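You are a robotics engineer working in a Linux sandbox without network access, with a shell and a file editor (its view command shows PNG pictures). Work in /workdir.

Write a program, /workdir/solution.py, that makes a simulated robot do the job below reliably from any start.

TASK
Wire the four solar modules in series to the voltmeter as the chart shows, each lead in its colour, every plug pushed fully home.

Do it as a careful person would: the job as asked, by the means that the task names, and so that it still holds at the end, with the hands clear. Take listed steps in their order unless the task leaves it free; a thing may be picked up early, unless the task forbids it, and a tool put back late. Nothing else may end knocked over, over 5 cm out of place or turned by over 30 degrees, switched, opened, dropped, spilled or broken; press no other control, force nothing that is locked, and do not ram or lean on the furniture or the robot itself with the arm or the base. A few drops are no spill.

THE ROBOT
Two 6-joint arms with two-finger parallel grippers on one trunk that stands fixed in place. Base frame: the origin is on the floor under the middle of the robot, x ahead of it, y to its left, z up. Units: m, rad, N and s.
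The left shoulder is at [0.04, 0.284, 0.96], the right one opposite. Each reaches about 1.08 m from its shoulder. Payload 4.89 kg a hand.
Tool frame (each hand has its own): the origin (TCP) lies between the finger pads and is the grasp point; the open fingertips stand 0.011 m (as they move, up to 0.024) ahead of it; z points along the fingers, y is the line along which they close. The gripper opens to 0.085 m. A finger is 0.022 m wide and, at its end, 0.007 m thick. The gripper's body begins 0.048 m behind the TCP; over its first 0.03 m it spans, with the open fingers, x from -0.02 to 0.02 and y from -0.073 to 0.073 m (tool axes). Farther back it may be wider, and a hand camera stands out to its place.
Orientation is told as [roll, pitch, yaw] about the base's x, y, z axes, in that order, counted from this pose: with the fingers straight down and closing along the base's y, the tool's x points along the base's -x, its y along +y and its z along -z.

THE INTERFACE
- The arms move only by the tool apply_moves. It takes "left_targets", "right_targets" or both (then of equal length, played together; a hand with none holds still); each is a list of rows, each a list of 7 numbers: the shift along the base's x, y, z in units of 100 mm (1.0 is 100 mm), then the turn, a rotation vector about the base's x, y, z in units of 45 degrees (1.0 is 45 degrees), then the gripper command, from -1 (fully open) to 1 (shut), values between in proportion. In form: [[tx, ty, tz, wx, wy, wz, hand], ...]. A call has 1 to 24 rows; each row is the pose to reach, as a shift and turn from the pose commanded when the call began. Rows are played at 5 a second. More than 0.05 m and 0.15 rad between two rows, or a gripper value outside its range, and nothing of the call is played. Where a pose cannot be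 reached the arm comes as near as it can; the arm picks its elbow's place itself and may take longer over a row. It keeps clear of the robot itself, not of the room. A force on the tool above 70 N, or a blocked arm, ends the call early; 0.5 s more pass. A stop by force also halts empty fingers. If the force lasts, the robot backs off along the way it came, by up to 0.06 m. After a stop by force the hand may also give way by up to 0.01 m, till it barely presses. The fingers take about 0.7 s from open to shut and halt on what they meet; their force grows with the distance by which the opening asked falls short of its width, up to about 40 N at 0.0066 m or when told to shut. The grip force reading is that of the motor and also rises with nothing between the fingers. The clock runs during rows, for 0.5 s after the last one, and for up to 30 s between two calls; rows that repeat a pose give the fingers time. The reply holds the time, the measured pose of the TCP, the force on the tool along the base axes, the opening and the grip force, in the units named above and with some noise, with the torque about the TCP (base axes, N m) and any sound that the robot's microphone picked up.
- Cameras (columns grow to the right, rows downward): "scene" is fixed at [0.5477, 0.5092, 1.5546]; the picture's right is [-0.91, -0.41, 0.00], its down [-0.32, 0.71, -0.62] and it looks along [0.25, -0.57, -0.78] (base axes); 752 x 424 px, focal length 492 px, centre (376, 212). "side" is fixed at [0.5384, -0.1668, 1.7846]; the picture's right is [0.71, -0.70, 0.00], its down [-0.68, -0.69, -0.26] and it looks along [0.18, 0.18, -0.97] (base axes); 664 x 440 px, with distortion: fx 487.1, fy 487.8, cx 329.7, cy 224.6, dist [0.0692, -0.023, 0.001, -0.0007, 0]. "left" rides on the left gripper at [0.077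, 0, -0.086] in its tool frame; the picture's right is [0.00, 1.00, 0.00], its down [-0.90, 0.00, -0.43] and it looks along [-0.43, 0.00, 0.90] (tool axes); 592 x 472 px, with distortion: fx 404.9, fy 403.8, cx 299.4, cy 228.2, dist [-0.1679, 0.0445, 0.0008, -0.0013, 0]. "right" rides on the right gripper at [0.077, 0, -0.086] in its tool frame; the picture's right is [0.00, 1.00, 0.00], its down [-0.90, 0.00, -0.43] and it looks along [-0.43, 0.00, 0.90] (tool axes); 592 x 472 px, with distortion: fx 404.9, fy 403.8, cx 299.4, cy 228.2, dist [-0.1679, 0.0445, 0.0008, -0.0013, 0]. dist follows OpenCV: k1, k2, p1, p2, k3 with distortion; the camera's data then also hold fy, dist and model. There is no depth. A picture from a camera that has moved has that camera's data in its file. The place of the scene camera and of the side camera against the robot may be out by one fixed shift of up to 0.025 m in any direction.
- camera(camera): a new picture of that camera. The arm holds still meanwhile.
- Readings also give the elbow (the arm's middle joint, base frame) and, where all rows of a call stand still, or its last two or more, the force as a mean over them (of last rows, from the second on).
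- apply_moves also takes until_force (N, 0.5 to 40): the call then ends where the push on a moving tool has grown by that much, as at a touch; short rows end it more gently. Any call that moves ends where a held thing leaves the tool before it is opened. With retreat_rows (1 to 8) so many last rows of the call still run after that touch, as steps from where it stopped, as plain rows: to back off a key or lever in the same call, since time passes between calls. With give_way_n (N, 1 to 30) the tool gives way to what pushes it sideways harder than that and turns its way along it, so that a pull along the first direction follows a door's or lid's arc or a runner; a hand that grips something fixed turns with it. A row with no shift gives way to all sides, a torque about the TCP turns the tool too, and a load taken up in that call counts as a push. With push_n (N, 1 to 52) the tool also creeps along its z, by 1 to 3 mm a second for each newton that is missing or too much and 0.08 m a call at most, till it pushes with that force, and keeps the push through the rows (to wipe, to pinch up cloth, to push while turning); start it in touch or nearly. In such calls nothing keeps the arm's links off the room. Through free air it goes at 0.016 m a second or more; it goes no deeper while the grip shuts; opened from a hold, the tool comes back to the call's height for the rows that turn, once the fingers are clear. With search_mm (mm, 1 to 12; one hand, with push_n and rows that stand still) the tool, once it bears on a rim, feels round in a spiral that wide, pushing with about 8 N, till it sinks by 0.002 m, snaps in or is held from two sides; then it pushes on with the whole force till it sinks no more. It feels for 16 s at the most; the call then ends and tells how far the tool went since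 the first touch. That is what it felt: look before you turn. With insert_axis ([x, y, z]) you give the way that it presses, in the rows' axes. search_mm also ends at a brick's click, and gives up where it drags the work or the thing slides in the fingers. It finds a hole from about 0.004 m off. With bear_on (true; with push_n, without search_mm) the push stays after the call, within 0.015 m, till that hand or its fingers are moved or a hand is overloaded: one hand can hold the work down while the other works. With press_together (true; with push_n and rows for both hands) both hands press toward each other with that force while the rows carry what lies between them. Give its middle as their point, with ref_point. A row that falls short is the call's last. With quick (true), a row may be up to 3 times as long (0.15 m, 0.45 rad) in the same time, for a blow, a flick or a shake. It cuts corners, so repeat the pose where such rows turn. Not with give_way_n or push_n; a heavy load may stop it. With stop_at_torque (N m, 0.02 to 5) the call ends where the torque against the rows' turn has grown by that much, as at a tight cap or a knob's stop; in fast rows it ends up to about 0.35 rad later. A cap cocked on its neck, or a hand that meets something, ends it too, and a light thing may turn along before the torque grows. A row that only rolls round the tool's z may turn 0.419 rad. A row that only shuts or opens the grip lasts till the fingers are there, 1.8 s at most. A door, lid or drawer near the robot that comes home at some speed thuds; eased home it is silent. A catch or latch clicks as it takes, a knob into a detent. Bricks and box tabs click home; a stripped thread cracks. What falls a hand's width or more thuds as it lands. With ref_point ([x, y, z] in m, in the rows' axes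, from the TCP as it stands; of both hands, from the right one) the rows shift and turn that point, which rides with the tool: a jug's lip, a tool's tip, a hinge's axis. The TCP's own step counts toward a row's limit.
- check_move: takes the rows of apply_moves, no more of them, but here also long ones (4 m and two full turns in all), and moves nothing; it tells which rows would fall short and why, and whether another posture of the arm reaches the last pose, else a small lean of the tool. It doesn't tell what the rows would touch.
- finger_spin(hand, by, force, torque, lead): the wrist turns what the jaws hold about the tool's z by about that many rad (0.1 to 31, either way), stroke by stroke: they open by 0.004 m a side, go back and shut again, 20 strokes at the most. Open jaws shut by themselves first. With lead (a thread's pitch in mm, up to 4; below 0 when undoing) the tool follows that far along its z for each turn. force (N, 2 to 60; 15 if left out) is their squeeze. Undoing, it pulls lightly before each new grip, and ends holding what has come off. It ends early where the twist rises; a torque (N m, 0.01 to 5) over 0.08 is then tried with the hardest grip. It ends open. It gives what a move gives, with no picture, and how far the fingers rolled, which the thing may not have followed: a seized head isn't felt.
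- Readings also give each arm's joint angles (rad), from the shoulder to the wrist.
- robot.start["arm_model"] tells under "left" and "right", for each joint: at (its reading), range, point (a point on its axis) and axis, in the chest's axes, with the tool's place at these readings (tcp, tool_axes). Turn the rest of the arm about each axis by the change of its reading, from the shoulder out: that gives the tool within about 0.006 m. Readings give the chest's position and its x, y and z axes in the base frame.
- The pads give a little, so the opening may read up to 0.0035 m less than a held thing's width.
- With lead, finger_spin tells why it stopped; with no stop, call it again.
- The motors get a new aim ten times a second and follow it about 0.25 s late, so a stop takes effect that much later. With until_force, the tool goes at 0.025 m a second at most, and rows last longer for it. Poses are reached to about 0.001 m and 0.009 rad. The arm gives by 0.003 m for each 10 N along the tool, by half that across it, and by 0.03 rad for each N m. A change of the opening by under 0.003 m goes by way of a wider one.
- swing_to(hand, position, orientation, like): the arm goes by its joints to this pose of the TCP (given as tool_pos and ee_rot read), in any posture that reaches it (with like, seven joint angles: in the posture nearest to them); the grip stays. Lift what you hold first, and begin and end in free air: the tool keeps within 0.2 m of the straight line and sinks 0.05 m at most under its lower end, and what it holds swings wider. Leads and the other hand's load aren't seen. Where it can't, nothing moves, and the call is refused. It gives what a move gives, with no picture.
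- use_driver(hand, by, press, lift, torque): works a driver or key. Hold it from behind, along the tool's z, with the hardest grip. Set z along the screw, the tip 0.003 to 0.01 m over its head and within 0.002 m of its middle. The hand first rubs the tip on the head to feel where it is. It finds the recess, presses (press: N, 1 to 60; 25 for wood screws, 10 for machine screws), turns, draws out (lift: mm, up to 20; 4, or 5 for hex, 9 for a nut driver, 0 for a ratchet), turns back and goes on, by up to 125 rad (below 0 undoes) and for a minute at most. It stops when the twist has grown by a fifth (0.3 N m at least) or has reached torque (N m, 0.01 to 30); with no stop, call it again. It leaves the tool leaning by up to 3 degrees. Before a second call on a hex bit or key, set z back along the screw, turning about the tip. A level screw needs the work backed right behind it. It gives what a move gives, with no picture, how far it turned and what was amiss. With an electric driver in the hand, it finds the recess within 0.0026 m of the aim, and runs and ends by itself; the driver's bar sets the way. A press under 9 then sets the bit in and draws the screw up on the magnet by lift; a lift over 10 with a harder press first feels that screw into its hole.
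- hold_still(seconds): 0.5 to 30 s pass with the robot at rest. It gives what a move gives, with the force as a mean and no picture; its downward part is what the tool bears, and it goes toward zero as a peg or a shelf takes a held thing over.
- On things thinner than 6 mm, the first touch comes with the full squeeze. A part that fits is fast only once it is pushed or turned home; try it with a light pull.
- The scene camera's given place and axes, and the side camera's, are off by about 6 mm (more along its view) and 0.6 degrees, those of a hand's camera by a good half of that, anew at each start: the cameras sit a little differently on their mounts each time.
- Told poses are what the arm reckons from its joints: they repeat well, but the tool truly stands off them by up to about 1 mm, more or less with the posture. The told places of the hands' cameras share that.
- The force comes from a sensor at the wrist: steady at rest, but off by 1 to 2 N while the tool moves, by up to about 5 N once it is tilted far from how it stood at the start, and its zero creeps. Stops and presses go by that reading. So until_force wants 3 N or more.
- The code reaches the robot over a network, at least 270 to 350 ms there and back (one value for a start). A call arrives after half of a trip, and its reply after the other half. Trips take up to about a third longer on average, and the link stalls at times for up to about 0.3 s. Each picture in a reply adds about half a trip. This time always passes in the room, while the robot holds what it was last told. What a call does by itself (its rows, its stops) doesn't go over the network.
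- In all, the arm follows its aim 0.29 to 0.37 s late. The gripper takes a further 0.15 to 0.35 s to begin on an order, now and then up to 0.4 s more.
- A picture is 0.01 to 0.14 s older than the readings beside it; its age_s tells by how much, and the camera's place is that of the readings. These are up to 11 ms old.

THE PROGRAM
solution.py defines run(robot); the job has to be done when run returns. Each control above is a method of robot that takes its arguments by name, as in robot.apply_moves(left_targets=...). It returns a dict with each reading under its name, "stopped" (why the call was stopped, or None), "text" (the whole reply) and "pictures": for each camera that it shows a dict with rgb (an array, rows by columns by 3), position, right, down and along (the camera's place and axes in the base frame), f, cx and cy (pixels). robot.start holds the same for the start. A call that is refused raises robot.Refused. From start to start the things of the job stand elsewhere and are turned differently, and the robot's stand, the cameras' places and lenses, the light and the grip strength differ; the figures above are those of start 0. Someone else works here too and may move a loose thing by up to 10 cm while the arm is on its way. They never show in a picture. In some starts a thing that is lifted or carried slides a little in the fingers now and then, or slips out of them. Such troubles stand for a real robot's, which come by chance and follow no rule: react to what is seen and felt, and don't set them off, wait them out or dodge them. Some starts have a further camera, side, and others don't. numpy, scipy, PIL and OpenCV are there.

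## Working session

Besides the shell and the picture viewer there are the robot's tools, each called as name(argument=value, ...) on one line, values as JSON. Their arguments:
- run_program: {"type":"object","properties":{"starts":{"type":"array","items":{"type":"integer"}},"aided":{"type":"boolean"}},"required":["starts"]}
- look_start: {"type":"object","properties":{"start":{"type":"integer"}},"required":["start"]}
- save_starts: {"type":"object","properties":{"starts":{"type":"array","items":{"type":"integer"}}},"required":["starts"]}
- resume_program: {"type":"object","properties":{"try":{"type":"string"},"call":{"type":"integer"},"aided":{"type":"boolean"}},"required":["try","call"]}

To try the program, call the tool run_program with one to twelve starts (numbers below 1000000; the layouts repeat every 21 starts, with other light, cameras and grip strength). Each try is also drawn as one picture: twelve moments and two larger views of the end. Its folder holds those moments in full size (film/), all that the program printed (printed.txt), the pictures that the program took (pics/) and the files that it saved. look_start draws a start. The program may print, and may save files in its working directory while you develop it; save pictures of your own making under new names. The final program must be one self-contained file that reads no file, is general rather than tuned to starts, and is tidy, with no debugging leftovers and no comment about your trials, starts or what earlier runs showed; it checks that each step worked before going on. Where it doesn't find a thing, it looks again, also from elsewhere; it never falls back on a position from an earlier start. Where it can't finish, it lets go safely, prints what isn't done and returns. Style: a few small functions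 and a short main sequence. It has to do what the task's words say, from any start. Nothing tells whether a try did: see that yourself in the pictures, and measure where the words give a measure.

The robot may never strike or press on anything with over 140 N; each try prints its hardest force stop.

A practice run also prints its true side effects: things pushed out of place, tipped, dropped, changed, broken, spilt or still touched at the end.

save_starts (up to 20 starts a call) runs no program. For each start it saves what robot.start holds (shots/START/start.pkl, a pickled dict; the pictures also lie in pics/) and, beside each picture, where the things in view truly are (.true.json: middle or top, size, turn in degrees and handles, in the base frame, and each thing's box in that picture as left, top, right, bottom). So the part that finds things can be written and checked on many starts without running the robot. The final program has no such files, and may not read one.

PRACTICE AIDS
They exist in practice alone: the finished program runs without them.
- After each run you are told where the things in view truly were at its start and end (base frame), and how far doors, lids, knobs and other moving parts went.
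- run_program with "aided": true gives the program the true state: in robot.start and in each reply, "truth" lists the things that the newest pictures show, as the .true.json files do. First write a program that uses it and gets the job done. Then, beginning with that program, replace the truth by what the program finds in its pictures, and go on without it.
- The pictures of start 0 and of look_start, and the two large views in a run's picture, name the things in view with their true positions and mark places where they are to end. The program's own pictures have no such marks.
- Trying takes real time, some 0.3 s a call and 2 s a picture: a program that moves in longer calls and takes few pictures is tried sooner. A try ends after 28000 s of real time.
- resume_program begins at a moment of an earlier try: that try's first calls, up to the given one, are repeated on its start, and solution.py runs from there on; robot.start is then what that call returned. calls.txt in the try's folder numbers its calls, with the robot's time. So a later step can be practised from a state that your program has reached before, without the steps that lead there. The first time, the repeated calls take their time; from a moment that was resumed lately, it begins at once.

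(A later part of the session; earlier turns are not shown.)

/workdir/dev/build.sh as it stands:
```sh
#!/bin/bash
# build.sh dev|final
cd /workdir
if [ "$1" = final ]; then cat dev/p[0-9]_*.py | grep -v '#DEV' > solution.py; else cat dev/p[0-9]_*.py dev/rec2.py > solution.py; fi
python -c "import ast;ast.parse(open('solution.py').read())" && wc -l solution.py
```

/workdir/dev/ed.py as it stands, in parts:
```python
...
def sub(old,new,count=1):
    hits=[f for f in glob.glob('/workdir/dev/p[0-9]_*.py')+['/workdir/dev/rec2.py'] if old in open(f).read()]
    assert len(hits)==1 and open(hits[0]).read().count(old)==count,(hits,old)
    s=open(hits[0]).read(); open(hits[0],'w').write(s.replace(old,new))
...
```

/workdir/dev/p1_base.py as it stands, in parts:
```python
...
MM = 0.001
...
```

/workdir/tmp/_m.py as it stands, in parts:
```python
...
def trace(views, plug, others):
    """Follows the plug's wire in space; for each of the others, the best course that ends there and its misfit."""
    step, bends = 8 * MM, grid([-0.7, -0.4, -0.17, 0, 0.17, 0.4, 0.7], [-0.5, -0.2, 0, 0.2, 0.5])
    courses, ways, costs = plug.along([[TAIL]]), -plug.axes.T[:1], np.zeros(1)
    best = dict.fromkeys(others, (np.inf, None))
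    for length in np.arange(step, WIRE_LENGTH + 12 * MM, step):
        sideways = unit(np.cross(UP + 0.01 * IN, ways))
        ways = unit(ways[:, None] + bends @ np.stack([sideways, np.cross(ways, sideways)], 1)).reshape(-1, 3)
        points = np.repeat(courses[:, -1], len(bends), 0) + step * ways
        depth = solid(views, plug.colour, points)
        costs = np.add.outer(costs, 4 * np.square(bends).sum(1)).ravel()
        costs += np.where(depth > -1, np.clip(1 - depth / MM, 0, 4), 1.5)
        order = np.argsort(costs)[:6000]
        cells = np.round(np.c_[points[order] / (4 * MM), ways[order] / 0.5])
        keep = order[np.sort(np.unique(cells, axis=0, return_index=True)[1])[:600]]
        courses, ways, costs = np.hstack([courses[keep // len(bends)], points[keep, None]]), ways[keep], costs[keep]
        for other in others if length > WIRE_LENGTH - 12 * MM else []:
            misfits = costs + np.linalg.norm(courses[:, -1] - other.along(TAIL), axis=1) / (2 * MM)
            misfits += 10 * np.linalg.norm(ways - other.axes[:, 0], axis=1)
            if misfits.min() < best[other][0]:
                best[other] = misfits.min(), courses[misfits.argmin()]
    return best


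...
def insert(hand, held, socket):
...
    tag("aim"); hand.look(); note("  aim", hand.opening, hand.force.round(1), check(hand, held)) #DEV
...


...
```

```bash
cd /workdir && cat dev/p6_act.py
```

```text
@dataclass
class Grip:
    """A way to take a plug: the tool's pose, and how far along from it the fingers come down."""
    plug: Plug
    place: np.ndarray
    axes: np.ndarray
    on_wire: bool = False
    landing: float = 0.0
    cost: float = 0.0

    @property
    def ahead(self):
        return np.cross(self.axes[:, 1], UP)

    @property
    def tips(self):
        return self.place + FINGERTIP * self.axes[:, 2]


def fingers_at(tips, yaw, tilt, clearance):
    """The tool's pose with the fingertips there, but at least that far off the table."""
    axes = tool_axes(np.clip(yaw, -140, 140), tilt)
    return np.append(tips[:2], max(tips[2], clearance + 11 * MM * np.sin(np.radians(tilt)))) - FINGERTIP * axes[:, 2], axes


def body_pose(plug):
    return fingers_at(plug.place, plug.yaw, np.clip(TILT + plug.pitch, 5, 30), 4.2 * MM)


def socket_pose(socket):
    return body_pose(seated_plug(None, socket, True))


def settled(plug):
    """The plug lying level on the table, unless it is seen well above it."""
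    if plug.place[2] > 2 * HALF_WIDTH:
        return plug
    return replace(plug, axes=turn(plug.yaw), place=np.append(plug.place[:2], HALF_WIDTH))


def hindrance(grip, things):
    """How much lies where the fingers come down, and whether the hand would meet the rail."""
    x, y, z = ((things - grip.tips) @ np.c_[grip.ahead, grip.axes[:, 1], UP] / MM).T
    near = np.clip([(z + 4.5) / 6, (24 - np.abs(y)) / 5, (19 - np.abs(x - grip.landing / MM + z / 3)) / 5], 0, 1)
    corners = grip.place + HAND @ grip.axes.T + max(grip.landing * grip.ahead[0], 0) * IN
    return near.prod(0).sum() + 1000 * np.any((corners[:, 0] > -6 * MM) & (corners[:, 2] < 0.14))


def choose_grip(hands, plug, leads, failures):
    """The best way to take the plug: by its body, sliding along it to push other wires off, or else by its wire."""
    if plug.socket:
        return Grip(plug, *body_pose(plug))
    grips = []
    if abs(plug.yaw) < 140 and abs(plug.pitch) < 35 and plug.place[2] > -2 * MM:
        for landing in np.arange(-60, 60, 5) * MM:
            grips.append(Grip(settled(plug), *body_pose(settled(plug)), landing=landing))
            grips[-1].cost = hindrance(grips[-1], things_round(plug, leads)) + 33 * abs(landing) + (landing > 0)
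    for k in range(3, min(len(plug.wire) - 2, 40)):
        point, way, chord = plug.wire[k], plug.wire[k - 2] - plug.wire[k + 2], plug.place - plug.wire[k]
        if point[2] > -3 * MM and 12 * MM < np.linalg.norm(way[:2]) < 20 * MM:
            towed = Plug(plug.colour, np.append(plug.place[:2], max(point[2], 2 * MM) + 4 * MM), turn(heading(chord)))
            grips.append(Grip(towed, *fingers_at(point - 5 * MM * UP, heading(way), TILT, -MM), on_wire=True))
            grips[-1].cost = 2 * hindrance(grips[-1], things_round(plug, leads, k + 18)) + 5 + k / 4
    for grip in grips:
        grip.cost += 1000 * (min(hand.stretch(grip.place, grip.axes) for hand in hands) > 1)
        grip.cost += 4 * sum(np.linalg.norm(grip.place - place) < 15 * MM for place in failures)
    return min(grips, key=lambda grip: grip.cost, default=None)


def let_go(hand):
    hand.grip(NARROW)
    back = hand.place - 0.06 * hand.axes[:, 2]
    hand.move((back, hand.axes), (back + 0.08 * UP, hand.axes))


def holding(hand):
    return hand.gap == 0 and hand.opening > 1.2 * MM


def look_closely(hand, grip):
    """The grip set right by a picture from just above it, or None if the plug is no longer there."""
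    tag("hover") #DEV
    view = hand.look()
    plug = fit_plug([view], grip.plug, doubt=(3, 4, 0.1, 0.1, 0.1, 8))
    depth, seen = view.inside(plug.colour, plug.along(np.arange(-20, 13, 2) * MM))
    note("  hover", show(plug), round(np.mean(seen & (depth < MM)), 2)) #DEV
    return Grip(plug, *body_pose(plug), landing=grip.landing) if np.mean(seen & (depth < MM)) < 0.3 else None


def pick(hand, grip, things):
    """Grips the plug and lifts it; gives the plug in the tool's frame, or None if the hand hasn't got it."""
    hand.gap = NARROW
    if not hand.move((grip.place + 0.16 * UP, grip.axes), (grip.place + 0.08 * UP, grip.axes)):
        return None
    if not (grip.on_wire or grip.plug.socket):
        grip = look_closely(hand, grip)
    if not grip:
        return None
    plug, axes, landing = grip.plug, grip.axes, grip.place + grip.landing * grip.ahead
    hand.move((landing + 0.07 * UP, axes), (landing, axes), (grip.place, axes), step=0.01, until_force=7)
    if np.linalg.norm(hand.place - grip.place) < 4 * MM:
        hand.grip(0)
    note("  grip", hand.opening, ((hand.place - grip.place) / MM).round(1), hand.force.round(1)) #DEV
    if not (holding(hand) and (hand.opening < 6 * MM if grip.on_wire else 11 * MM < hand.opening < 15 * MM)):
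        tag("badgrip"); hand.look() #DEV
        return None
    held = Plug(plug.colour, (plug.place - hand.place) @ hand.axes * [1, grip.on_wire, 1], axes.T @ turn(plug.yaw, plug.pitch))
    over_pin = np.abs((things - plug.along(25 * MM)) @ plug.axes - 0.03 * UP) < [12 * MM, 7 * MM, 0.03]
    if plug.socket or grip.landing < 0 or over_pin.all(1).any():
        note("  draw back") #DEV
        hand.move((hand.place - 0.03 * grip.ahead, axes), step=0.005)
    hand.move((hand.place + (CARRY_HEIGHT - plug.place[2]) * UP, axes), until_force=TUG)
    return held


def pose_for(held, place):
    """The tool's pose that has the held plug at this place, pointing at the sockets."""
    return place - held.axes.T @ held.place, held.axes.T


def lay_down(hand, held, spot):
    """Takes the held plug to the spot, or as far as its wire lets it, and sets it down."""
    hand.move(pose_for(held, np.append(spot[:2], CARRY_HEIGHT)), until_force=TUG)
    if holding(hand):
        hand.move((hand.place - ((hand.place + hand.axes @ held.place)[2] - HALF_WIDTH - MM) * UP, hand.axes), until_force=6)


def push_home(hand, held, socket):
    """Pushes the plug in until it snaps, with a new grip if it jams; if it won't go, draws it out and gives False."""
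    def depth():
        return (hand.place + hand.axes @ held.along(TIP))[0]

    hand.heard = ""
    if not hand.move(pose_for(held, SOCKETS[socket] + (7 * MM - TIP) * IN), step=0.0015, until_force=8) and holding(hand):
        note("  touched", round(depth() / MM, 1), hand.force.round(1)) #DEV
        hand.play([hand.row()], push_n=15, search_mm=7, insert_axis=(hand.to_base @ IN).tolist(),
                  ref_point=(hand.to_base @ hand.axes @ held.along(TIP)).tolist())
    for attempt in range(3):
        if depth() < 6 * MM or not holding(hand):
            break
        if attempt:
            plug = Plug(held.colour, SOCKETS[socket] + (min(depth(), 16 * MM) - TIP) * IN, np.eye(3))
            place, axes = body_pose(plug)
            hand.grip(0.018)
            hand.move((place - 2 * MM * IN, axes), step=0.003)
            hand.grip(0)
            held.place, held.axes = (plug.place - hand.place) @ axes, axes.T
        hand.move((hand.place + (30 * MM - depth()) * IN, hand.axes), step=0.0015, until_force=float(np.clip(24 + hand.force[0], 3, 24)))
        note("  push", np.round([depth() / MM, attempt], 1), hand.force.round(1), "snap" in hand.heard) #DEV
        if "snap" in hand.heard:
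            return True
    hand.move((hand.place - (depth() + 22 * MM) * IN, hand.axes), (hand.place + [-0.06, 0, 0.026], hand.axes), step=0.01)
    return False


def insert(hand, held, socket):
    before = SOCKETS[socket] - TIP * IN
    way = np.append(before[:2] - [0.04, 0], CARRY_HEIGHT), before - 22 * MM * IN, before - 10 * MM * IN
    arrived = hand.move(*(pose_for(held, place) for place in way), until_force=TUG)
    tag("aim"); hand.look(); note("  aim", hand.opening, hand.force.round(1), check(hand, held)) #DEV
    return arrived and holding(hand) and push_home(hand, held, socket)


def handle(hands, leads, plug, grip, socket, aside):
    """Takes the plug to its socket, or else to a free spot; gives it as it should be now, or None if it wasn't got."""
    able = [hand for hand in hands if hand.stretch(grip.place, grip.axes) <= 1]
    hand = min(able, key=lambda hand: max(hand.stretch(grip.place, grip.axes), hand.stretch(*socket_pose(socket))))
    aside = aside or grip.on_wire or hand.stretch(*socket_pose(socket)) > 1
    if aside:
        hand = min(able, key=lambda hand: free_spot(hand, hands, plug, socket, leads)[1])
    note("  way in", round(grip.landing / MM), hand.name, "WIRE" if grip.on_wire else "", round(grip.cost, 1)) #DEV
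    held, moved = pick(hand, grip, things_round(plug, leads)), None
    if held and holding(hand) and not aside and insert(hand, held, socket):
        moved = seated_plug(plug.colour, socket, True)
    elif held:
        if holding(hand):
            lay_down(hand, held, free_spot(hand, hands, plug, socket, leads)[0])
        moved = Plug(plug.colour, np.append((hand.place + hand.axes @ held.place)[:2], HALF_WIDTH), np.eye(3))
        note("  left at", show(moved), hand.opening) #DEV
    let_go(hand)
    return moved


def wire_up(hands, leads):
    """Looks and moves one plug, over and over; leads is kept up to date."""
    failures = []
    for _ in range(MAX_STEPS):
        tag("survey") #DEV
        found = survey(hands, leads)
        lost = [tuple(replace(plug, home=False) for plug in lead) for lead in leads
                if all(lead[0].colour != other[0].colour for other in found)]
        leads[:], goals = found + lost, assign(found)
        plug, aside = next_job(goals)
        audit(_, hands, found, plug, goals, aside) #DEV
        grip = plug and choose_grip(hands, plug, found, failures)
        if not grip or grip.cost > 1000:
            return
        moved = handle(hands, found, plug, grip, goals[plug], aside)
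        if moved:
            leads[:] = [(moved, mate_of(plug, leads)) if plug in lead else lead for lead in leads]
        else:
            failures.append(grip.place)


def run(robot):
    hands, leads = [Hand(robot, "left", 1), Hand(robot, "right", -1)], []
    try:
        if find_rail(hands):
            wire_up(hands, leads)
    except robot.Refused as refusal:
        print("A move was refused:", refusal)
        for hand in hands:
            let_go(hand)
    done = [{plug.socket for plug in lead if plug.home} for lead in leads]
    for link, colour in CHART.items():
        if set(link) not in done:
            print(f"Not done: the {colour} lead from {link[0]} to {link[1]}.")
```

```bash
cd /workdir && cat dev/ed.py tmp/brief.py tmp/seq.py && python - <<'E'
import sys; sys.path.insert(0,'dev')
from ed import *
sub('''        cells = np.round(np.c_[points[order] / (4 * MM), ways[order] / 0.5])
        keep = order[np.sort(np.unique(cells, axis=0, return_index=True)[1])[:600]]''','''        cells = np.round(np.c_[points[order] / (4 * MM), ways[order] / 0.5]).astype(int) @ 500 ** np.arange(6)
        keep = order[np.sort(np.unique(cells, return_index=True)[1])[:600]]''')
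E
dev/build.sh dev
```

```text
import glob
def sub(old,new,count=1):
    hits=[f for f in glob.glob('/workdir/dev/p[0-9]_*.py')+['/workdir/dev/rec2.py'] if old in open(f).read()]
    assert len(hits)==1 and open(hits[0]).read().count(old)==count,(hits,old)
    s=open(hits[0]).read(); open(hits[0],'w').write(s.replace(old,new))
def func(name,new):
    """replace a top-level def"""
    import re
    hits=[f for f in glob.glob('/workdir/dev/p[0-9]_*.py') if re.search(r'^def %s\('%name,open(f).read(),re.M)]
    assert len(hits)==1,(name,hits)
    s=open(hits[0]).read(); a=re.search(r'^def %s\('%name,s,re.M).start(); m=re.search(r'^(def|class|@)',s[a+4:],re.M); b=a+4+m.start() if m else len(s)
    open(hits[0],'w').write(s[:a]+(new.strip('\n')+('\n' if name=='run' else '\n\n\n') if new else '')+s[b:])
import sys,re
# condensed notes: one line per step, details only when unusual
for d in sys.argv[1:]:
    full=d.endswith('+'); d=d.rstrip('+'); print('==',d); txt=open('runs/'+d+'/notes.txt').read(); ok=[]
    for blk in re.split(r'^(?=STEP)',txt,flags=re.M)[1:]:
        L=blk.strip().split('\n'); head=re.sub(r'\.\d(?=[,\]])','',L[0].split('| true')[0]); head=re.sub(r' real \d+','',head); ex=[]
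        for l in L[1:]:
            l=re.sub(r' +',' ',l.strip()); l=re.sub(r'the force on the tool changed by as much as was asked.*?"','touch',l); l=re.sub(r'; the commanded pose.*?one','',l)
            if l.startswith('way in') and (not l.startswith('way in 0 ') or not l.endswith('pin 0.0')): ex.append(re.sub(r'\[.*\]',lambda m:'c0=%d min=%d'%(eval(m.group(0))[12],min(eval(m.group(0)))),l))
            elif l.startswith('grip') and not 0.012<float(l.split()[1])<0.0142: ex.append(l)
            elif l.startswith('hover') and float(l.split()[-1])>0.1: ex.append(l)
            elif l.startswith('pairing') and float(l.strip(']').split()[-1])-float(l.replace('[',' ').split()[1])<15: ex.append(l)
            elif l.startswith('push') and l.endswith('False'): ex.append(l)
            elif l.startswith('aim') and 'touched' in blk: ex.append(l)
            elif l.startswith('[call') and 'push' in blk and 'False' not in blk and 'touched' not in blk and 'grown' in l: pass
            elif not l.startswith(('way in','grip','hover','pairing','push','aim','enter','left [','right [')): ex.append(l[:170])
        if ex or full or 'ASIDE' in head: print(head,*['\n      '+e for e in ex])
        else: ok.append(head.split()[1]+':'+head.split()[-1])
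    print('   plain',*ok)
import sys; sys.path.insert(0,'dev')
from off import *
M=module(); ims=[]
for a in sys.argv[1:]:
    d,r=a.split(':'); log,org,view=load('runs/'+d,M); S=surveys(log)
    for i in eval('np.r_[%s]'%r.replace('..',':')):
        if i>=len(S): continue
        im,px=top([view(e) for e in S[i]],z=0.01); cv2.putText(im,'%s %d'%(d,i),(5,245),0,.5,(0,0,0),1); ims.append(im)
tile(ims,3)
814 solution.py
```

run_program(starts=[1,4,14,18,0,3,6,7], aided=true)

```text
start 1: the program ran to its end; ended at 819 s after 285 calls; force stops 0; side effects: none; picture: runs/008_start1/film.png
truly, at the start (base frame, m): red lead middle [0.626, 0.115, 0.743]; red plug middle [0.728, 0.194, 0.746], turned -71.0 degrees; red plug middle [0.752, 0.117, 0.747], turned -70.0 degrees; yellow lead middle [0.741, 0.114, 0.743]; yellow plug middle [0.856, 0.169, 0.746], turned -83.0 degrees; yellow plug middle [0.866, 0.089, 0.746], turned -83.0 degrees; yellow lead middle [0.698, -0.024, 0.743]; yellow plug middle [0.825, -0.024, 0.746], turned -109.0 degrees; yellow plug middle [0.8, -0.1, 0.746], turned -109.0 degrees; yellow lead middle [0.674, -0.172, 0.743]; yellow plug middle [0.802, -0.171, 0.746], turned -108.0 degrees; yellow plug middle [0.777, -0.248, 0.746], turned -108.0 degrees; black lead middle [0.676, -0.361, 0.743]; black plug middle [0.79, -0.303, 0.746], turned -81.0 degrees; black plug middle [0.802, -0.382, 0.746], turned -81.0 degrees
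truly, at the end (base frame, m): red lead middle [0.798, 0.122, 0.771]; red plug middle [0.886, 0.0, 0.782], turned -90.0 degrees; red plug middle [0.886, 0.254, 0.782], turned -90.0 degrees; yellow lead middle [0.767, 0.162, 0.762]; yellow plug middle [0.886, 0.194, 0.782], turned -90.0 degrees; yellow plug middle [0.886, 0.127, 0.782], turned -90.0 degrees; yellow lead middle [0.774, -0.03, 0.761]; yellow plug middle [0.886, 0.067, 0.782], turned -90.0 degrees; yellow plug middle [0.886, -0.127, 0.782], turned -90.0 degrees; yellow lead middle [0.773, -0.192, 0.761]; yellow plug middle [0.886, -0.187, 0.782], turned -90.0 degrees; yellow plug middle [0.886, -0.254, 0.782], turned -90.0 degrees; black lead middle [0.793, -0.193, 0.77]; black plug middle [0.886, -0.314, 0.782], turned -90.0 degrees; black plug middle [0.886, -0.061, 0.782], turned -90.0 degrees

start 4: the program ran to its end; ended at 1049 s after 356 calls; force stops 0; side effects: none; picture: runs/008_start4/film.png
truly, at the start (base frame, m): red lead middle [0.599, 0.258, 0.742]; red plug middle [0.723, 0.288, 0.746], turned -95.0 degrees; red plug middle [0.716, 0.208, 0.746], turned -95.0 degrees; yellow lead middle [0.696, 0.1, 0.743]; yellow plug middle [0.823, 0.121, 0.746], turned -99.0 degrees; yellow plug middle [0.81, 0.042, 0.746], turned -99.0 degrees; yellow lead middle [0.718, -0.144, 0.743]; yellow plug middle [0.84, -0.106, 0.746], turned -92.0 degrees; yellow plug middle [0.839, -0.186, 0.746], turned -91.0 degrees; yellow lead middle [0.625, -0.149, 0.743]; yellow plug middle [0.749, -0.117, 0.747], turned -92.0 degrees; yellow plug middle [0.744, -0.195, 0.746], turned -93.0 degrees; black lead middle [0.671, -0.262, 0.743]; black plug middle [0.795, -0.294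, 0.746], turned -123.0 degrees; black plug middle [0.752, -0.362, 0.746], turned -123.0 degrees
truly, at the end (base frame, m): red lead middle [0.79, 0.12, 0.766]; red plug middle [0.886, 0.0, 0.782], turned -90.0 degrees; red plug middle [0.886, 0.254, 0.782], turned -90.0 degrees; yellow lead middle [0.785, 0.126, 0.76]; yellow plug middle [0.886, 0.194, 0.782], turned -90.0 degrees; yellow plug middle [0.886, 0.127, 0.782], turned -90.0 degrees; yellow lead middle [0.783, -0.052, 0.769]; yellow plug middle [0.886, -0.127, 0.782], turned 90.0 degrees; yellow plug middle [0.886, 0.067, 0.782], turned -95.0 degrees; yellow lead middle [0.78, -0.18, 0.76]; yellow plug middle [0.886, -0.187, 0.782], turned -90.0 degrees; yellow plug middle [0.886, -0.254, 0.782], turned -90.0 degrees; black lead middle [0.791, -0.188, 0.771]; black plug middle [0.886, -0.314, 0.782], turned -90.0 degrees; black plug middle [0.886, -0.06, 0.782], turned -90.0 degrees

start 14: the program ran to its end; ended at 648 s after 231 calls; force stops 0; side effects: none; picture: runs/008_start14/film.png
truly, at the start (base frame, m): red lead middle [0.652, 0.332, 0.743]; red plug middle [0.775, 0.364, 0.746], turned -94.0 degrees; red plug middle [0.77, 0.284, 0.746], turned -94.0 degrees; yellow lead middle [0.622, 0.041, 0.744]; yellow plug middle [0.745, 0.081, 0.746], turned -91.0 degrees; yellow plug middle [0.742, 0.003, 0.747], turned -88.0 degrees; yellow lead middle [0.698, 0.098, 0.743]; yellow plug middle [0.815, 0.16, 0.746], turned -80.0 degrees; yellow plug middle [0.819, 0.081, 0.746], turned -78.0 degrees; yellow lead middle [0.716, 0.009, 0.744]; yellow plug middle [0.839, -0.017, 0.746], turned -117.0 degrees; yellow plug middle [0.803, -0.086, 0.746], turned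 -121.0 degrees; black lead middle [0.675, -0.348, 0.743]; black plug middle [0.774, -0.268, 0.746], turned -69.0 degrees; black plug middle [0.802, -0.342, 0.746], turned -69.0 degrees
truly, at the end (base frame, m): red lead middle [0.736, 0.297, 0.752]; red plug middle [0.796, 0.385, 0.746], turned -68.0 degrees; red plug middle [0.886, 0.304, 0.782], turned -90.0 degrees; yellow lead middle [0.788, 0.048, 0.76]; yellow plug middle [0.878, 0.007, 0.751], turned -149.0 degrees; yellow plug middle [0.876, -0.053, 0.754], turned -138.0 degrees; yellow lead middle [0.845, 0.121, 0.776]; yellow plug middle [0.886, 0.243, 0.782], turned -88.0 degrees; yellow plug middle [0.886, 0.176, 0.782], turned -88.0 degrees; yellow lead middle [0.83, -0.071, 0.769]; yellow plug middle [0.748, -0.098, 0.755], turned 69.0 degrees; yellow plug middle [0.886, -0.203, 0.782], turned -93.0 degrees; black lead middle [0.738, -0.279, 0.752]; black plug middle [0.886, -0.264, 0.782], turned -90.0 degrees; black plug middle [0.815, -0.354, 0.746], turned -97.0 degrees
Not done: the yellow lead from 3- to 4+.
Not done: the yellow lead from 2- to 3+.
Not done: the red lead from 1+ to V+.
Not done: the black lead from V- to 4-.

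start 18: the program ran to its end; ended at 826 s after 285 calls; force stops 0; side effects: none; picture: runs/008_start18/film.png
truly, at the start (base frame, m): red lead middle [0.636, 0.117, 0.744]; red plug middle [0.705, 0.226, 0.746], turned -53.0 degrees; red plug middle [0.753, 0.162, 0.746], turned -53.0 degrees; yellow lead middle [0.663, 0.024, 0.744]; yellow plug middle [0.768, 0.086, 0.746], turned -77.0 degrees; yellow plug middle [0.794, 0.017, 0.746], turned -78.0 degrees; yellow lead middle [0.704, -0.131, 0.743]; yellow plug middle [0.792, -0.038, 0.746], turned -62.0 degrees; yellow plug middle [0.83, -0.109, 0.746], turned -61.0 degrees; yellow lead middle [0.628, -0.219, 0.743]; yellow plug middle [0.735, -0.15, 0.747], turned -74.0 degrees; yellow plug middle [0.755, -0.227, 0.746], turned -76.0 degrees; black lead middle [0.729, -0.414, 0.743]; black plug middle [0.851, -0.378, 0.746], turned -92.0 degrees; black plug middle [0.849, -0.458, 0.746], turned -92.0 degrees
truly, at the end (base frame, m): red lead middle [0.793, 0.075, 0.772]; red plug middle [0.886, -0.05, 0.782], turned -90.0 degrees; red plug middle [0.886, 0.204, 0.782], turned -90.0 degrees; yellow lead middle [0.767, 0.106, 0.761]; yellow plug middle [0.886, 0.144, 0.782], turned -90.0 degrees; yellow plug middle [0.886, 0.077, 0.782], turned -90.0 degrees; yellow lead middle [0.774, -0.081, 0.761]; yellow plug middle [0.886, 0.017, 0.782], turned -90.0 degrees; yellow plug middle [0.886, -0.177, 0.782], turned -90.0 degrees; yellow lead middle [0.772, -0.243, 0.761]; yellow plug middle [0.886, -0.237, 0.782], turned -90.0 degrees; yellow plug middle [0.886, -0.304, 0.782], turned -90.0 degrees; black lead middle [0.791, -0.242, 0.77]; black plug middle [0.886, -0.364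, 0.782], turned -90.0 degrees; black plug middle [0.886, -0.11, 0.782], turned -90.0 degrees

start 0: the program ran to its end; ended at 752 s after 266 calls; force stops 0; side effects: none; picture: runs/008_start0/film.png
truly, at the start (base frame, m): red lead middle [0.682, 0.244, 0.743]; red plug middle [0.806, 0.274, 0.746], turned -95.0 degrees; red plug middle [0.8, 0.194, 0.746], turned -95.0 degrees; yellow lead middle [0.64, 0.044, 0.743]; yellow plug middle [0.735, 0.13, 0.746], turned -66.0 degrees; yellow plug middle [0.767, 0.056, 0.746], turned -66.0 degrees; yellow lead middle [0.716, -0.122, 0.743]; yellow plug middle [0.797, -0.023, 0.746], turned -58.0 degrees; yellow plug middle [0.84, -0.091, 0.746], turned -58.0 degrees; yellow lead middle [0.707, -0.237, 0.743]; yellow plug middle [0.819, -0.176, 0.746], turned -80.0 degrees; yellow plug middle [0.833, -0.254, 0.746], turned -80.0 degrees; black lead middle [0.744, -0.39, 0.743]; black plug middle [0.865, -0.351, 0.746], turned -91.0 degrees; black plug middle [0.864, -0.431, 0.746], turned -91.0 degrees
truly, at the end (base frame, m): red lead middle [0.796, 0.132, 0.769]; red plug middle [0.886, 0.0, 0.782], turned -90.0 degrees; red plug middle [0.886, 0.254, 0.782], turned -90.0 degrees; yellow lead middle [0.774, 0.129, 0.762]; yellow plug middle [0.886, 0.194, 0.782], turned -90.0 degrees; yellow plug middle [0.886, 0.127, 0.782], turned -90.0 degrees; yellow lead middle [0.775, -0.031, 0.76]; yellow plug middle [0.886, 0.067, 0.782], turned -90.0 degrees; yellow plug middle [0.886, -0.127, 0.782], turned -90.0 degrees; yellow lead middle [0.774, -0.188, 0.762]; yellow plug middle [0.886, -0.187, 0.782], turned -90.0 degrees; yellow plug middle [0.886, -0.254, 0.782], turned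 -90.0 degrees; black lead middle [0.797, -0.191, 0.768]; black plug middle [0.886, -0.314, 0.782], turned -90.0 degrees; black plug middle [0.886, -0.06, 0.782], turned -90.0 degrees

start 3: the program ran to its end; ended at 786 s after 266 calls; force stops 0; side effects: none; picture: runs/008_start3/film.png
truly, at the start (base frame, m): red lead middle [0.706, 0.301, 0.743]; red plug middle [0.825, 0.346, 0.746], turned -88.0 degrees; red plug middle [0.829, 0.266, 0.746], turned -88.0 degrees; yellow lead middle [0.632, 0.071, 0.743]; yellow plug middle [0.749, 0.114, 0.746], turned -87.0 degrees; yellow plug middle [0.757, 0.035, 0.746], turned -93.0 degrees; yellow lead middle [0.701, -0.02, 0.743]; yellow plug middle [0.83, -0.017, 0.746], turned -109.0 degrees; yellow plug middle [0.805, -0.093, 0.746], turned -107.0 degrees; yellow lead middle [0.674, -0.136, 0.743]; yellow plug middle [0.802, -0.141, 0.746], turned -110.0 degrees; yellow plug middle [0.774, -0.216, 0.746], turned -110.0 degrees; black lead middle [0.743, -0.281, 0.743]; black plug middle [0.863, -0.235, 0.746], turned -87.0 degrees; black plug middle [0.866, -0.315, 0.746], turned -87.0 degrees
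truly, at the end (base frame, m): red lead middle [0.793, 0.128, 0.771]; red plug middle [0.886, 0.0, 0.782], turned -90.0 degrees; red plug middle [0.886, 0.254, 0.782], turned -90.0 degrees; yellow lead middle [0.768, 0.155, 0.759]; yellow plug middle [0.886, 0.194, 0.782], turned -90.0 degrees; yellow plug middle [0.886, 0.127, 0.782], turned -90.0 degrees; yellow lead middle [0.774, -0.03, 0.761]; yellow plug middle [0.886, 0.067, 0.782], turned -90.0 degrees; yellow plug middle [0.886, -0.127, 0.782], turned -90.0 degrees; yellow lead middle [0.77, -0.198, 0.76]; yellow plug middle [0.886, -0.187, 0.782], turned -90.0 degrees; yellow plug middle [0.886, -0.254, 0.782], turned -90.0 degrees; black lead middle [0.79, -0.191, 0.775]; black plug middle [0.886, -0.314, 0.782], turned -90.0 degrees; black plug middle [0.886, -0.06, 0.782], turned -90.0 degrees

start 6: the program ran to its end; ended at 1129 s after 352 calls; force stops 0; side effects: none; picture: runs/008_start6/film.png
truly, at the start (base frame, m): red lead middle [0.665, 0.188, 0.743]; red plug middle [0.785, 0.232, 0.746], turned -88.0 degrees; red plug middle [0.787, 0.152, 0.746], turned -88.0 degrees; yellow lead middle [0.625, -0.07, 0.743]; yellow plug middle [0.735, -0.005, 0.746], turned -78.0 degrees; yellow plug middle [0.752, -0.083, 0.746], turned -78.0 degrees; yellow lead middle [0.708, -0.172, 0.743]; yellow plug middle [0.842, -0.151, 0.746], turned -101.0 degrees; yellow plug middle [0.812, -0.233, 0.746], turned -91.0 degrees; yellow lead middle [0.723, -0.243, 0.744]; yellow plug middle [0.841, -0.194, 0.746], turned -86.0 degrees; yellow plug middle [0.847, -0.273, 0.746], turned -86.0 degrees; black lead middle [0.715, -0.43, 0.743]; black plug middle [0.828, -0.37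, 0.746], turned -80.0 degrees; black plug middle [0.841, -0.449, 0.746], turned -80.0 degrees
truly, at the end (base frame, m): red lead middle [0.793, 0.082, 0.77]; red plug middle [0.886, -0.05, 0.782], turned -90.0 degrees; red plug middle [0.886, 0.204, 0.782], turned -90.0 degrees; yellow lead middle [0.772, 0.082, 0.761]; yellow plug middle [0.886, 0.144, 0.782], turned -90.0 degrees; yellow plug middle [0.886, 0.077, 0.782], turned -90.0 degrees; yellow lead middle [0.815, -0.11, 0.763]; yellow plug middle [0.886, -0.177, 0.782], turned 85.0 degrees; yellow plug middle [0.886, 0.016, 0.782], turned -90.0 degrees; yellow lead middle [0.79, -0.219, 0.759]; yellow plug middle [0.886, -0.237, 0.782], turned -90.0 degrees; yellow plug middle [0.886, -0.304, 0.782], turned -90.0 degrees; black lead middle [0.795, -0.238, 0.77]; black plug middle [0.886, -0.364, 0.782], turned -90.0 degrees; black plug middle [0.886, -0.11, 0.782], turned -90.0 degrees

start 7: the program ran to its end; ended at 1043 s after 346 calls; force stops 0; side effects: none; picture: runs/008_start7/film.png
truly, at the start (base frame, m): red lead middle [0.728, 0.287, 0.744]; red plug middle [0.815, 0.381, 0.746], turned -60.0 degrees; red plug middle [0.852, 0.311, 0.746], turned -60.0 degrees; yellow lead middle [0.693, 0.203, 0.743]; yellow plug middle [0.819, 0.179, 0.746], turned -116.0 degrees; yellow plug middle [0.78, 0.111, 0.746], turned -121.0 degrees; yellow lead middle [0.697, -0.013, 0.743]; yellow plug middle [0.809, 0.048, 0.746], turned -80.0 degrees; yellow plug middle [0.823, -0.03, 0.746], turned -80.0 degrees; yellow lead middle [0.661, -0.173, 0.743]; yellow plug middle [0.756, -0.087, 0.746], turned -66.0 degrees; yellow plug middle [0.788, -0.16, 0.746], turned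 -66.0 degrees; black lead middle [0.719, -0.304, 0.743]; black plug middle [0.831, -0.244, 0.746], turned -80.0 degrees; black plug middle [0.845, -0.323, 0.746], turned -80.0 degrees
truly, at the end (base frame, m): red lead middle [0.793, 0.178, 0.771]; red plug middle [0.886, 0.05, 0.782], turned -90.0 degrees; red plug middle [0.886, 0.304, 0.782], turned -90.0 degrees; yellow lead middle [0.768, 0.205, 0.76]; yellow plug middle [0.886, 0.244, 0.782], turned -90.0 degrees; yellow plug middle [0.886, 0.177, 0.782], turned -90.0 degrees; yellow lead middle [0.774, 0.019, 0.761]; yellow plug middle [0.886, 0.117, 0.782], turned -90.0 degrees; yellow plug middle [0.886, -0.077, 0.782], turned -90.0 degrees; yellow lead middle [0.771, -0.148, 0.76]; yellow plug middle [0.886, -0.137, 0.782], turned -90.0 degrees; yellow plug middle [0.886, -0.204, 0.782], turned -90.0 degrees; black lead middle [0.79, -0.142, 0.774]; black plug middle [0.886, -0.264, 0.782], turned -90.0 degrees; black plug middle [0.886, -0.01, 0.782], turned -90.0 degrees
```

```bash
cd /workdir && python tmp/brief.py 008_start14+ 008_start4 008_start6 008_start7 | grep -v "way in 0 [a-z]* 0.0" | cut -c1-210
```

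```text
== 008_start14
STEP 0 call 24 red [-131, 264, 8] yaw -4 pitch 0  -> 1+   
STEP 1 call 41 black [-125, -288, 3] yaw 21 pitch -0  -> 4-   
      left at black [-124.2, -290.6, 6.5] yaw 0 pitch 0 0.0127
STEP 2 call 60 black [-122, -290, 3] yaw -1 pitch -5  -> 4-   
      left at black [-125.6, -289.4, 6.5] yaw 0 pitch 0 0.0127
STEP 3 call 79 black [-124, -289, 3] yaw -0 pitch -3  -> 4-   
STEP 4 call 96 yellow [-86, 139, 6] yaw 11 pitch -2  -> 1-   
STEP 5 call 113 yellow [-79, 59, 7] yaw 17 pitch -2  -> 2+   
      left at yellow [-80.2, 149.7, 6.5] yaw 0 pitch 0 0.0127
STEP 6 call 132 yellow [-65, 146, 8] yaw 17 pitch -9  -> 2+   
      left at yellow [-80.4, 159.5, 6.5] yaw 0 pitch 0 0.0127 
      !!WRONG yellow [-102.0, 99.7, 8.9] yaw -12 pitch 0 true yellow [-99.3, 100.9, 6.3] yaw -28 pitch -0
STEP 7 call 151 yellow [-68, 156, 8] yaw 16 pitch -7  -> 2+   
      [call 160 t=442.4] ["stopped in row 11 (left hand): touch] 
      push [13. 0.] [-1.2 0.8 0.8] False
STEP 8 call 172 yellow [-114, -73, 7] yaw -60 pitch -0  -> 4+   
STEP 9 call 189 yellow [-18, 10, 9] yaw -60 pitch -12  -> 3-   
      way in 0 right WIRE 6.8 
      grip 0.0024 [-0. -0.5 -0.2] [ 0.1 -1.1 -0.1] 
      [call 194 t=552.6] ["stopped in row 5 (right hand): touch] 
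      [call 195 t=556.2] ["stopped in row 3 (right hand): touch] 
      left at yellow [-94.9, -78.4, 6.5] yaw 0 pitch 0 0.0024 
      !!WRONG yellow [-98.6, -71.1, 7.2] yaw -51 pitch -0 true yellow [-93.2, -78.1, 6.3] yaw 130 pitch 0
STEP 10 call 203 yellow [-98, -71, 7] yaw -51 pitch -0  -> 3-   
      way in -20 right 1.5 
      draw back 
      [call 210 t=601.4] ["stopped in row 7 (right hand): touch] 
      [call 212 t=604.6] ["stopped in row 2 (right hand): touch] 
      [call 213 t=607.7] ["stopped in row 2 (right hand): touch] 
      left at yellow [-111.1, -139.4, 6.5] yaw 0 pitch 0 0.0132 
      pairing [127.8 128.9] 
      !!WRONG yellow [-45.8, -71.6, 45.7] yaw -59 pitch 0 true yellow [-23.2, -70.4, 15.8] yaw -48 pitch -27 
      !!PAIR yellow [-15.0, -224.0, 42.0] yaw 0 pitch 0 ('4+', True) yellow [-45.8, -71.6, 45.7] yaw -59 pitch 0 
      !!WRONG yellow [-30.6, -69.9, 25.1] yaw -54 pitch -10 true yellow [-23.2, -70.4, 15.8] yaw -48 pitch -27
STEP 11 call 221 yellow [-45, -71, 45] yaw -59 pitch 0  -> 3-   
      way in 0 right 1000.0 
      hover yellow [-46.7, -72.0, 45.6] yaw -63 pitch 0 1.0 
      !!WRONG yellow [-46.6, -71.5, 46.6] yaw -55 pitch -3 true yellow [-23.2, -70.4, 15.8] yaw -48 pitch -27 
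      !!PAIR yellow [-15.0, -224.0, 42.0] yaw 0 pitch 0 ('4+', True) yellow [-46.6, -71.5, 46.6] yaw -55 pitch -3 
      !!WRONG yellow [-28.8, -70.0, 22.9] yaw -50 pitch -17 true yellow [-23.2, -70.4, 15.8] yaw -48 pitch -27
STEP 12 call 231 yellow [-46, -71, 46] yaw -55 pitch -3  -> 3-  
   plain
== 008_start4
STEP 0 call 24 red [-178, 318, 6] yaw -6 pitch 1  -> V+ ASIDE  
      left at red [-169.9, 350.2, 6.5] yaw 0 pitch 0 0.0128
STEP 1 call 39 red [-185, 238, 8] yaw -5 pitch 1  -> 1+   
STEP 2 call 56 black [-105, -261, 3] yaw -33 pitch 0  -> 4-   
STEP 3 call 73 yellow [-78, 152, 7] yaw -9 pitch -3  -> 1-   
STEP 4 call 90 yellow [-89, 72, 7] yaw -24 pitch -3  -> 2+   
      left at yellow [-94.8, 149.8, 6.5] yaw 0 pitch 0 0.0128
STEP 5 call 109 yellow [-89, 147, 7] yaw -7 pitch -2  -> 2+   
      left at yellow [-94.3, 149.7, 6.5] yaw 0 pitch 0 0.0128 
      !!WRONG yellow [-153.6, -84.4, 12.2] yaw 0 pitch 4 true yellow [-151.8, -86.9, 6.7] yaw -2 pitch -0
STEP 6 call 128 yellow [-90, 147, 7] yaw -6 pitch -2  -> 2+   
      left at yellow [-94.8, 150.1, 6.5] yaw 0 pitch 0 0.0128
STEP 7 call 147 yellow [-89, 145, 7] yaw -8 pitch -3  -> 2+   
      left at yellow [-94.2, 149.7, 6.5] yaw 0 pitch 0 0.0128 
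      !!WRONG black [-137.6, -353.2, 0.2] yaw -36 pitch -5 true black [-138.0, -353.6, 6.3] yaw -36 pitch -0
STEP 8 call 166 yellow [-89, 147, 7] yaw -6 pitch -3  -> 2+   
STEP 9 call 183 yellow [-62, -155, 7] yaw -1 pitch -2  -> 3+ ASIDE  
      left at yellow [-79.8, -20.1, 6.5] yaw 0 pitch 0 0.0132
STEP 10 call 198 yellow [-157, -163, 7] yaw -3 pitch -1  -> 4+   
      left at yellow [-124.3, -150.0, 6.5] yaw 0 pitch 0 0.0128
STEP 11 call 217 yellow [-124, -149, 7] yaw 17 pitch -2  -> 4+   
STEP 12 call 234 yellow [-141, -97, 7] yaw 17 pitch 0  -> 3-   
      way in 25 right 5.1 
      !!WRONG yellow [-101.0, -30.4, 7.1] yaw 62 pitch 0 true yellow [-99.2, -31.0, 6.3] yaw 84 pitch 0
STEP 13 call 251 yellow [-101, -30, 7] yaw 62 pitch 0  -> 2-   
      !!WRONG yellow [-15.0, 97.0, 42.0] yaw 0 pitch 0 ('2-', True) true yellow [-14.6, 94.9, 42.0] yaw 16 pitch 0 
      !!WRONG yellow [-32.9, -47.8, 8.0] yaw 40 pitch 1 true yellow [-25.7, -42.4, 6.3] yaw -140 pitch 0
STEP 14 call 268 yellow [-32, -47, 8] yaw 40 pitch 1  -> 3+   
      way in 0 right WIRE 5.8 
      grip 0.0024 [-0.3 0.7 1.7] [-1.6 -2.7 1.4] 
      [call 274 t=785.8] ["stopped in row 4 (right hand): touch] 
      left at yellow [-79.2, -50.2, 6.5] yaw 0 pitch 0 0.0024 
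      !!WRONG yellow [-80.6, -24.0, 8.2] yaw 67 pitch -2 true yellow [-77.1, -17.4, 7.7] yaw -115 pitch -5
STEP 15 call 282 yellow [-80, -24, 8] yaw 67 pitch -2  -> 3+   
      [call 291 t=836.4] ["stopped in row 11 (right hand): touch] 
      push [13.6 0. ] [-2.6 -1.8 0.9] False 
      !!WRONG black [-137.5, -353.4, 1.3] yaw -36 pitch 0 true black [-138.0, -353.6, 6.3] yaw -36 pitch -0 
      !!WRONG yellow [-15.0, -97.0, 42.0] yaw 0 pitch 0 ('3+', True) true yellow [-6.8, -97.0, 42.0] yaw 180 pitch 0
STEP 16 call 303 red [-151, 379, 6] yaw 50 pitch -9  -> V+   
      !!WRONG yellow [-15.0, -97.0, 42.0] yaw 0 pitch 0 ('3+', True) true yellow [-6.8, -97.0, 42.0] yaw 180 pitch 0
STEP 17 call 320 black [-138, -353, 3] yaw -36 pitch -1  -> V-   
      left at black [-140.0, -349.5, 6.5] yaw 0 pitch 0 0.0128 
      !!WRONG yellow [-15.0, -97.0, 42.0] yaw 0 pitch 0 ('3+', True) true yellow [-6.8, -97.0, 42.0] yaw 180 pitch 0
STEP 18 call 339 black [-119, -357, 4] yaw -31 pitch -4  -> V-   
      !!WRONG yellow [-15.0, -97.0, 42.0] yaw 0 pitch 0 ('3+', True) true yellow [-6.8, -97.0, 42.0] yaw 180 pitch 0
   plain 19:None
== 008_start6
STEP 0 call 24 red [-116, 312, 6] yaw 2 pitch -2  -> V+ ASIDE  
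      left at red [-110.1, 349.9, 6.5] yaw 0 pitch 0 0.0131
STEP 1 call 39 red [-113, 232, 6] yaw -3 pitch -1  -> 1+   
STEP 2 call 56 black [-73, -290, 4] yaw 9 pitch -5  -> 4-   
      left at black [-79.8, -289.5, 6.5] yaw 0 pitch 0 0.0129
STEP 3 call 75 black [-78, -289, 4] yaw 0 pitch -4  -> 4-   
STEP 4 call 92 yellow [-166, 74, 6] yaw 12 pitch 1  -> 1-   
      left at yellow [-169.9, 179.9, 6.5] yaw 0 pitch 0 0.0129
STEP 5 call 111 yellow [-168, 179, 7] yaw 3 pitch -1  -> 1-   
STEP 6 call 128 yellow [-142, 4, 7] yaw -57 pitch 1  -> 2+   
STEP 7 call 145 yellow [-89, -152, 7] yaw -0 pitch -1  -> 3+ ASIDE  
      left at yellow [-94.9, -9.6, 6.5] yaw 0 pitch 0 0.0129
STEP 8 call 160 yellow [-53, -193, 6] yaw -2 pitch -4  -> 4+   
STEP 9 call 177 yellow [-49, -109, 7] yaw -12 pitch 0  -> 3-   
STEP 10 call 194 yellow [-86, -30, 6] yaw 69 pitch -1  -> 2-   
STEP 11 call 211 yellow [-30, -23, 7] yaw -32 pitch -1  -> 3+   
      way in 0 left WIRE 5.8 
      grip 0.0023 [ 0. -0.5 1. ] [-0.8 1.6 3.4] 
      [call 217 t=634.8] ["stopped in row 4 (left hand): touch] 
      left at yellow [-169.3, 49.9, 6.5] yaw 0 pitch 0 0.0023
STEP 12 call 225 yellow [-216, 55, 7] yaw 71 pitch 2  -> 3+   
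      !!WRONG yellow [-15.0, -97.0, 42.0] yaw 0 pitch 0 ('3+', True) true yellow [-6.8, -97.3, 42.0] yaw 175 pitch 0
STEP 13 call 242 red [-100, 358, 6] yaw 14 pitch -4  -> V+   
      left at red [-94.8, 349.9, 6.5] yaw 0 pitch 0 0.0129 
      !!WRONG yellow [-15.0, -97.0, 42.0] yaw 0 pitch 0 ('3+', True) true yellow [-6.8, -97.3, 42.0] yaw 175 pitch 0
STEP 14 call 261 red [-63, 365, 7] yaw 35 pitch -12  -> V+   
      left at red [-79.4, 349.9, 6.5] yaw 0 pitch 0 0.0129 
      !!WRONG yellow [-15.0, -97.0, 42.0] yaw 0 pitch 0 ('3+', True) true yellow [-6.8, -97.3, 42.0] yaw 175 pitch 0
STEP 15 call 280 red [-56, 357, 8] yaw 27 pitch -6  -> V+   
      !!WRONG yellow [-15.0, -97.0, 42.0] yaw 0 pitch 0 ('3+', True) true yellow [-6.8, -97.3, 42.0] yaw 175 pitch 0
STEP 16 call 297 black [-55, -371, 4] yaw -3 pitch -5  -> V-   
      [call 308 t=985.7] ["stopped in row 4 (right hand): touch] 
      left at black [-79.5, -349.6, 6.5] yaw 0 pitch 0 0.0129 
      !!WRONG yellow [-15.0, -97.0, 42.0] yaw 0 pitch 0 ('3+', True) true yellow [-6.8, -97.3, 42.0] yaw 175 pitch 0
STEP 17 call 316 black [-69, -355, 3] yaw -14 pitch -5  -> V-   
      left at black [-79.6, -349.7, 6.5] yaw 0 pitch 0 0.0129 
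      !!WRONG yellow [-15.0, -97.0, 42.0] yaw 0 pitch 0 ('3+', True) true yellow [-6.8, -97.3, 42.0] yaw 175 pitch 0
STEP 18 call 335 black [-71, -354, 4] yaw -12 pitch -7  -> V-   
      !!WRONG yellow [-15.0, -97.0, 42.0] yaw 0 pitch 0 ('3+', True) true yellow [-6.8, -97.3, 42.0] yaw 175 pitch 0
   plain 19:None
== 008_start7
STEP 0 call 24 red [-47, 289, 6] yaw 27 pitch -10  -> 1+   
      left at red [-80.0, 279.7, 6.5] yaw 0 pitch 0 0.0127
STEP 1 call 43 red [-79, 280, 7] yaw 5 pitch -4  -> 1+   
STEP 2 call 60 black [-68, -265, 3] yaw 8 pitch -2  -> 4-   
      left at black [-79.8, -279.2, 6.5] yaw 0 pitch 0 0.0133
STEP 3 call 79 black [-78, -278, 4] yaw -1 pitch -5  -> 4-   
STEP 4 call 96 yellow [-80, 162, 6] yaw -25 pitch -2  -> 1-   
STEP 5 call 113 yellow [-120, 93, 6] yaw -32 pitch -2  -> 2+   
STEP 6 call 130 yellow [-112, -181, 6] yaw 23 pitch 0  -> 4+   
      left at yellow [-110.3, -219.8, 6.5] yaw 0 pitch 0 0.0127
STEP 7 call 149 yellow [-109, -219, 6] yaw 6 pitch -0  -> 4+   
      left at yellow [-109.5, -219.9, 6.5] yaw 0 pitch 0 0.0127
STEP 8 call 168 yellow [-108, -219, 6] yaw 5 pitch -1  -> 4+   
STEP 9 call 185 yellow [-140, -102, 5] yaw 37 pitch 0  -> 3-   
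STEP 10 call 202 yellow [-91, 28, 6] yaw 11 pitch -1  -> 2-   
      left at yellow [-94.2, 89.8, 6.5] yaw 0 pitch 0 0.0127
STEP 11 call 221 yellow [-73, -51, 6] yaw -20 pitch -2  -> 3+   
      left at yellow [-79.5, -89.8, 6.5] yaw 0 pitch 0 0.0127
STEP 12 call 240 yellow [-79, -89, 6] yaw -1 pitch -3  -> 3+   
STEP 13 call 257 yellow [-88, 90, 5] yaw 34 pitch 0  -> 2-   
STEP 14 call 274 red [-84, 361, 5] yaw 10 pitch -5  -> V+   
      left at red [-80.4, 350.1, 6.5] yaw 0 pitch 0 0.0127
STEP 15 call 293 red [-73, 355, 5] yaw 11 pitch -4  -> V+   
      left at red [-80.2, 350.1, 6.5] yaw 0 pitch 0 0.0127
STEP 16 call 312 red [-69, 357, 7] yaw 15 pitch 1  -> V+   
STEP 17 call 329 black [-55, -343, 5] yaw 7 pitch -2  -> V-   
   plain 18:None
```

```bash
cd /workdir && export OMP_NUM_THREADS=1 OPENBLAS_NUM_THREADS=1 && python tmp/seq.py 008_start14:0..12
```

```text
(no output)
```

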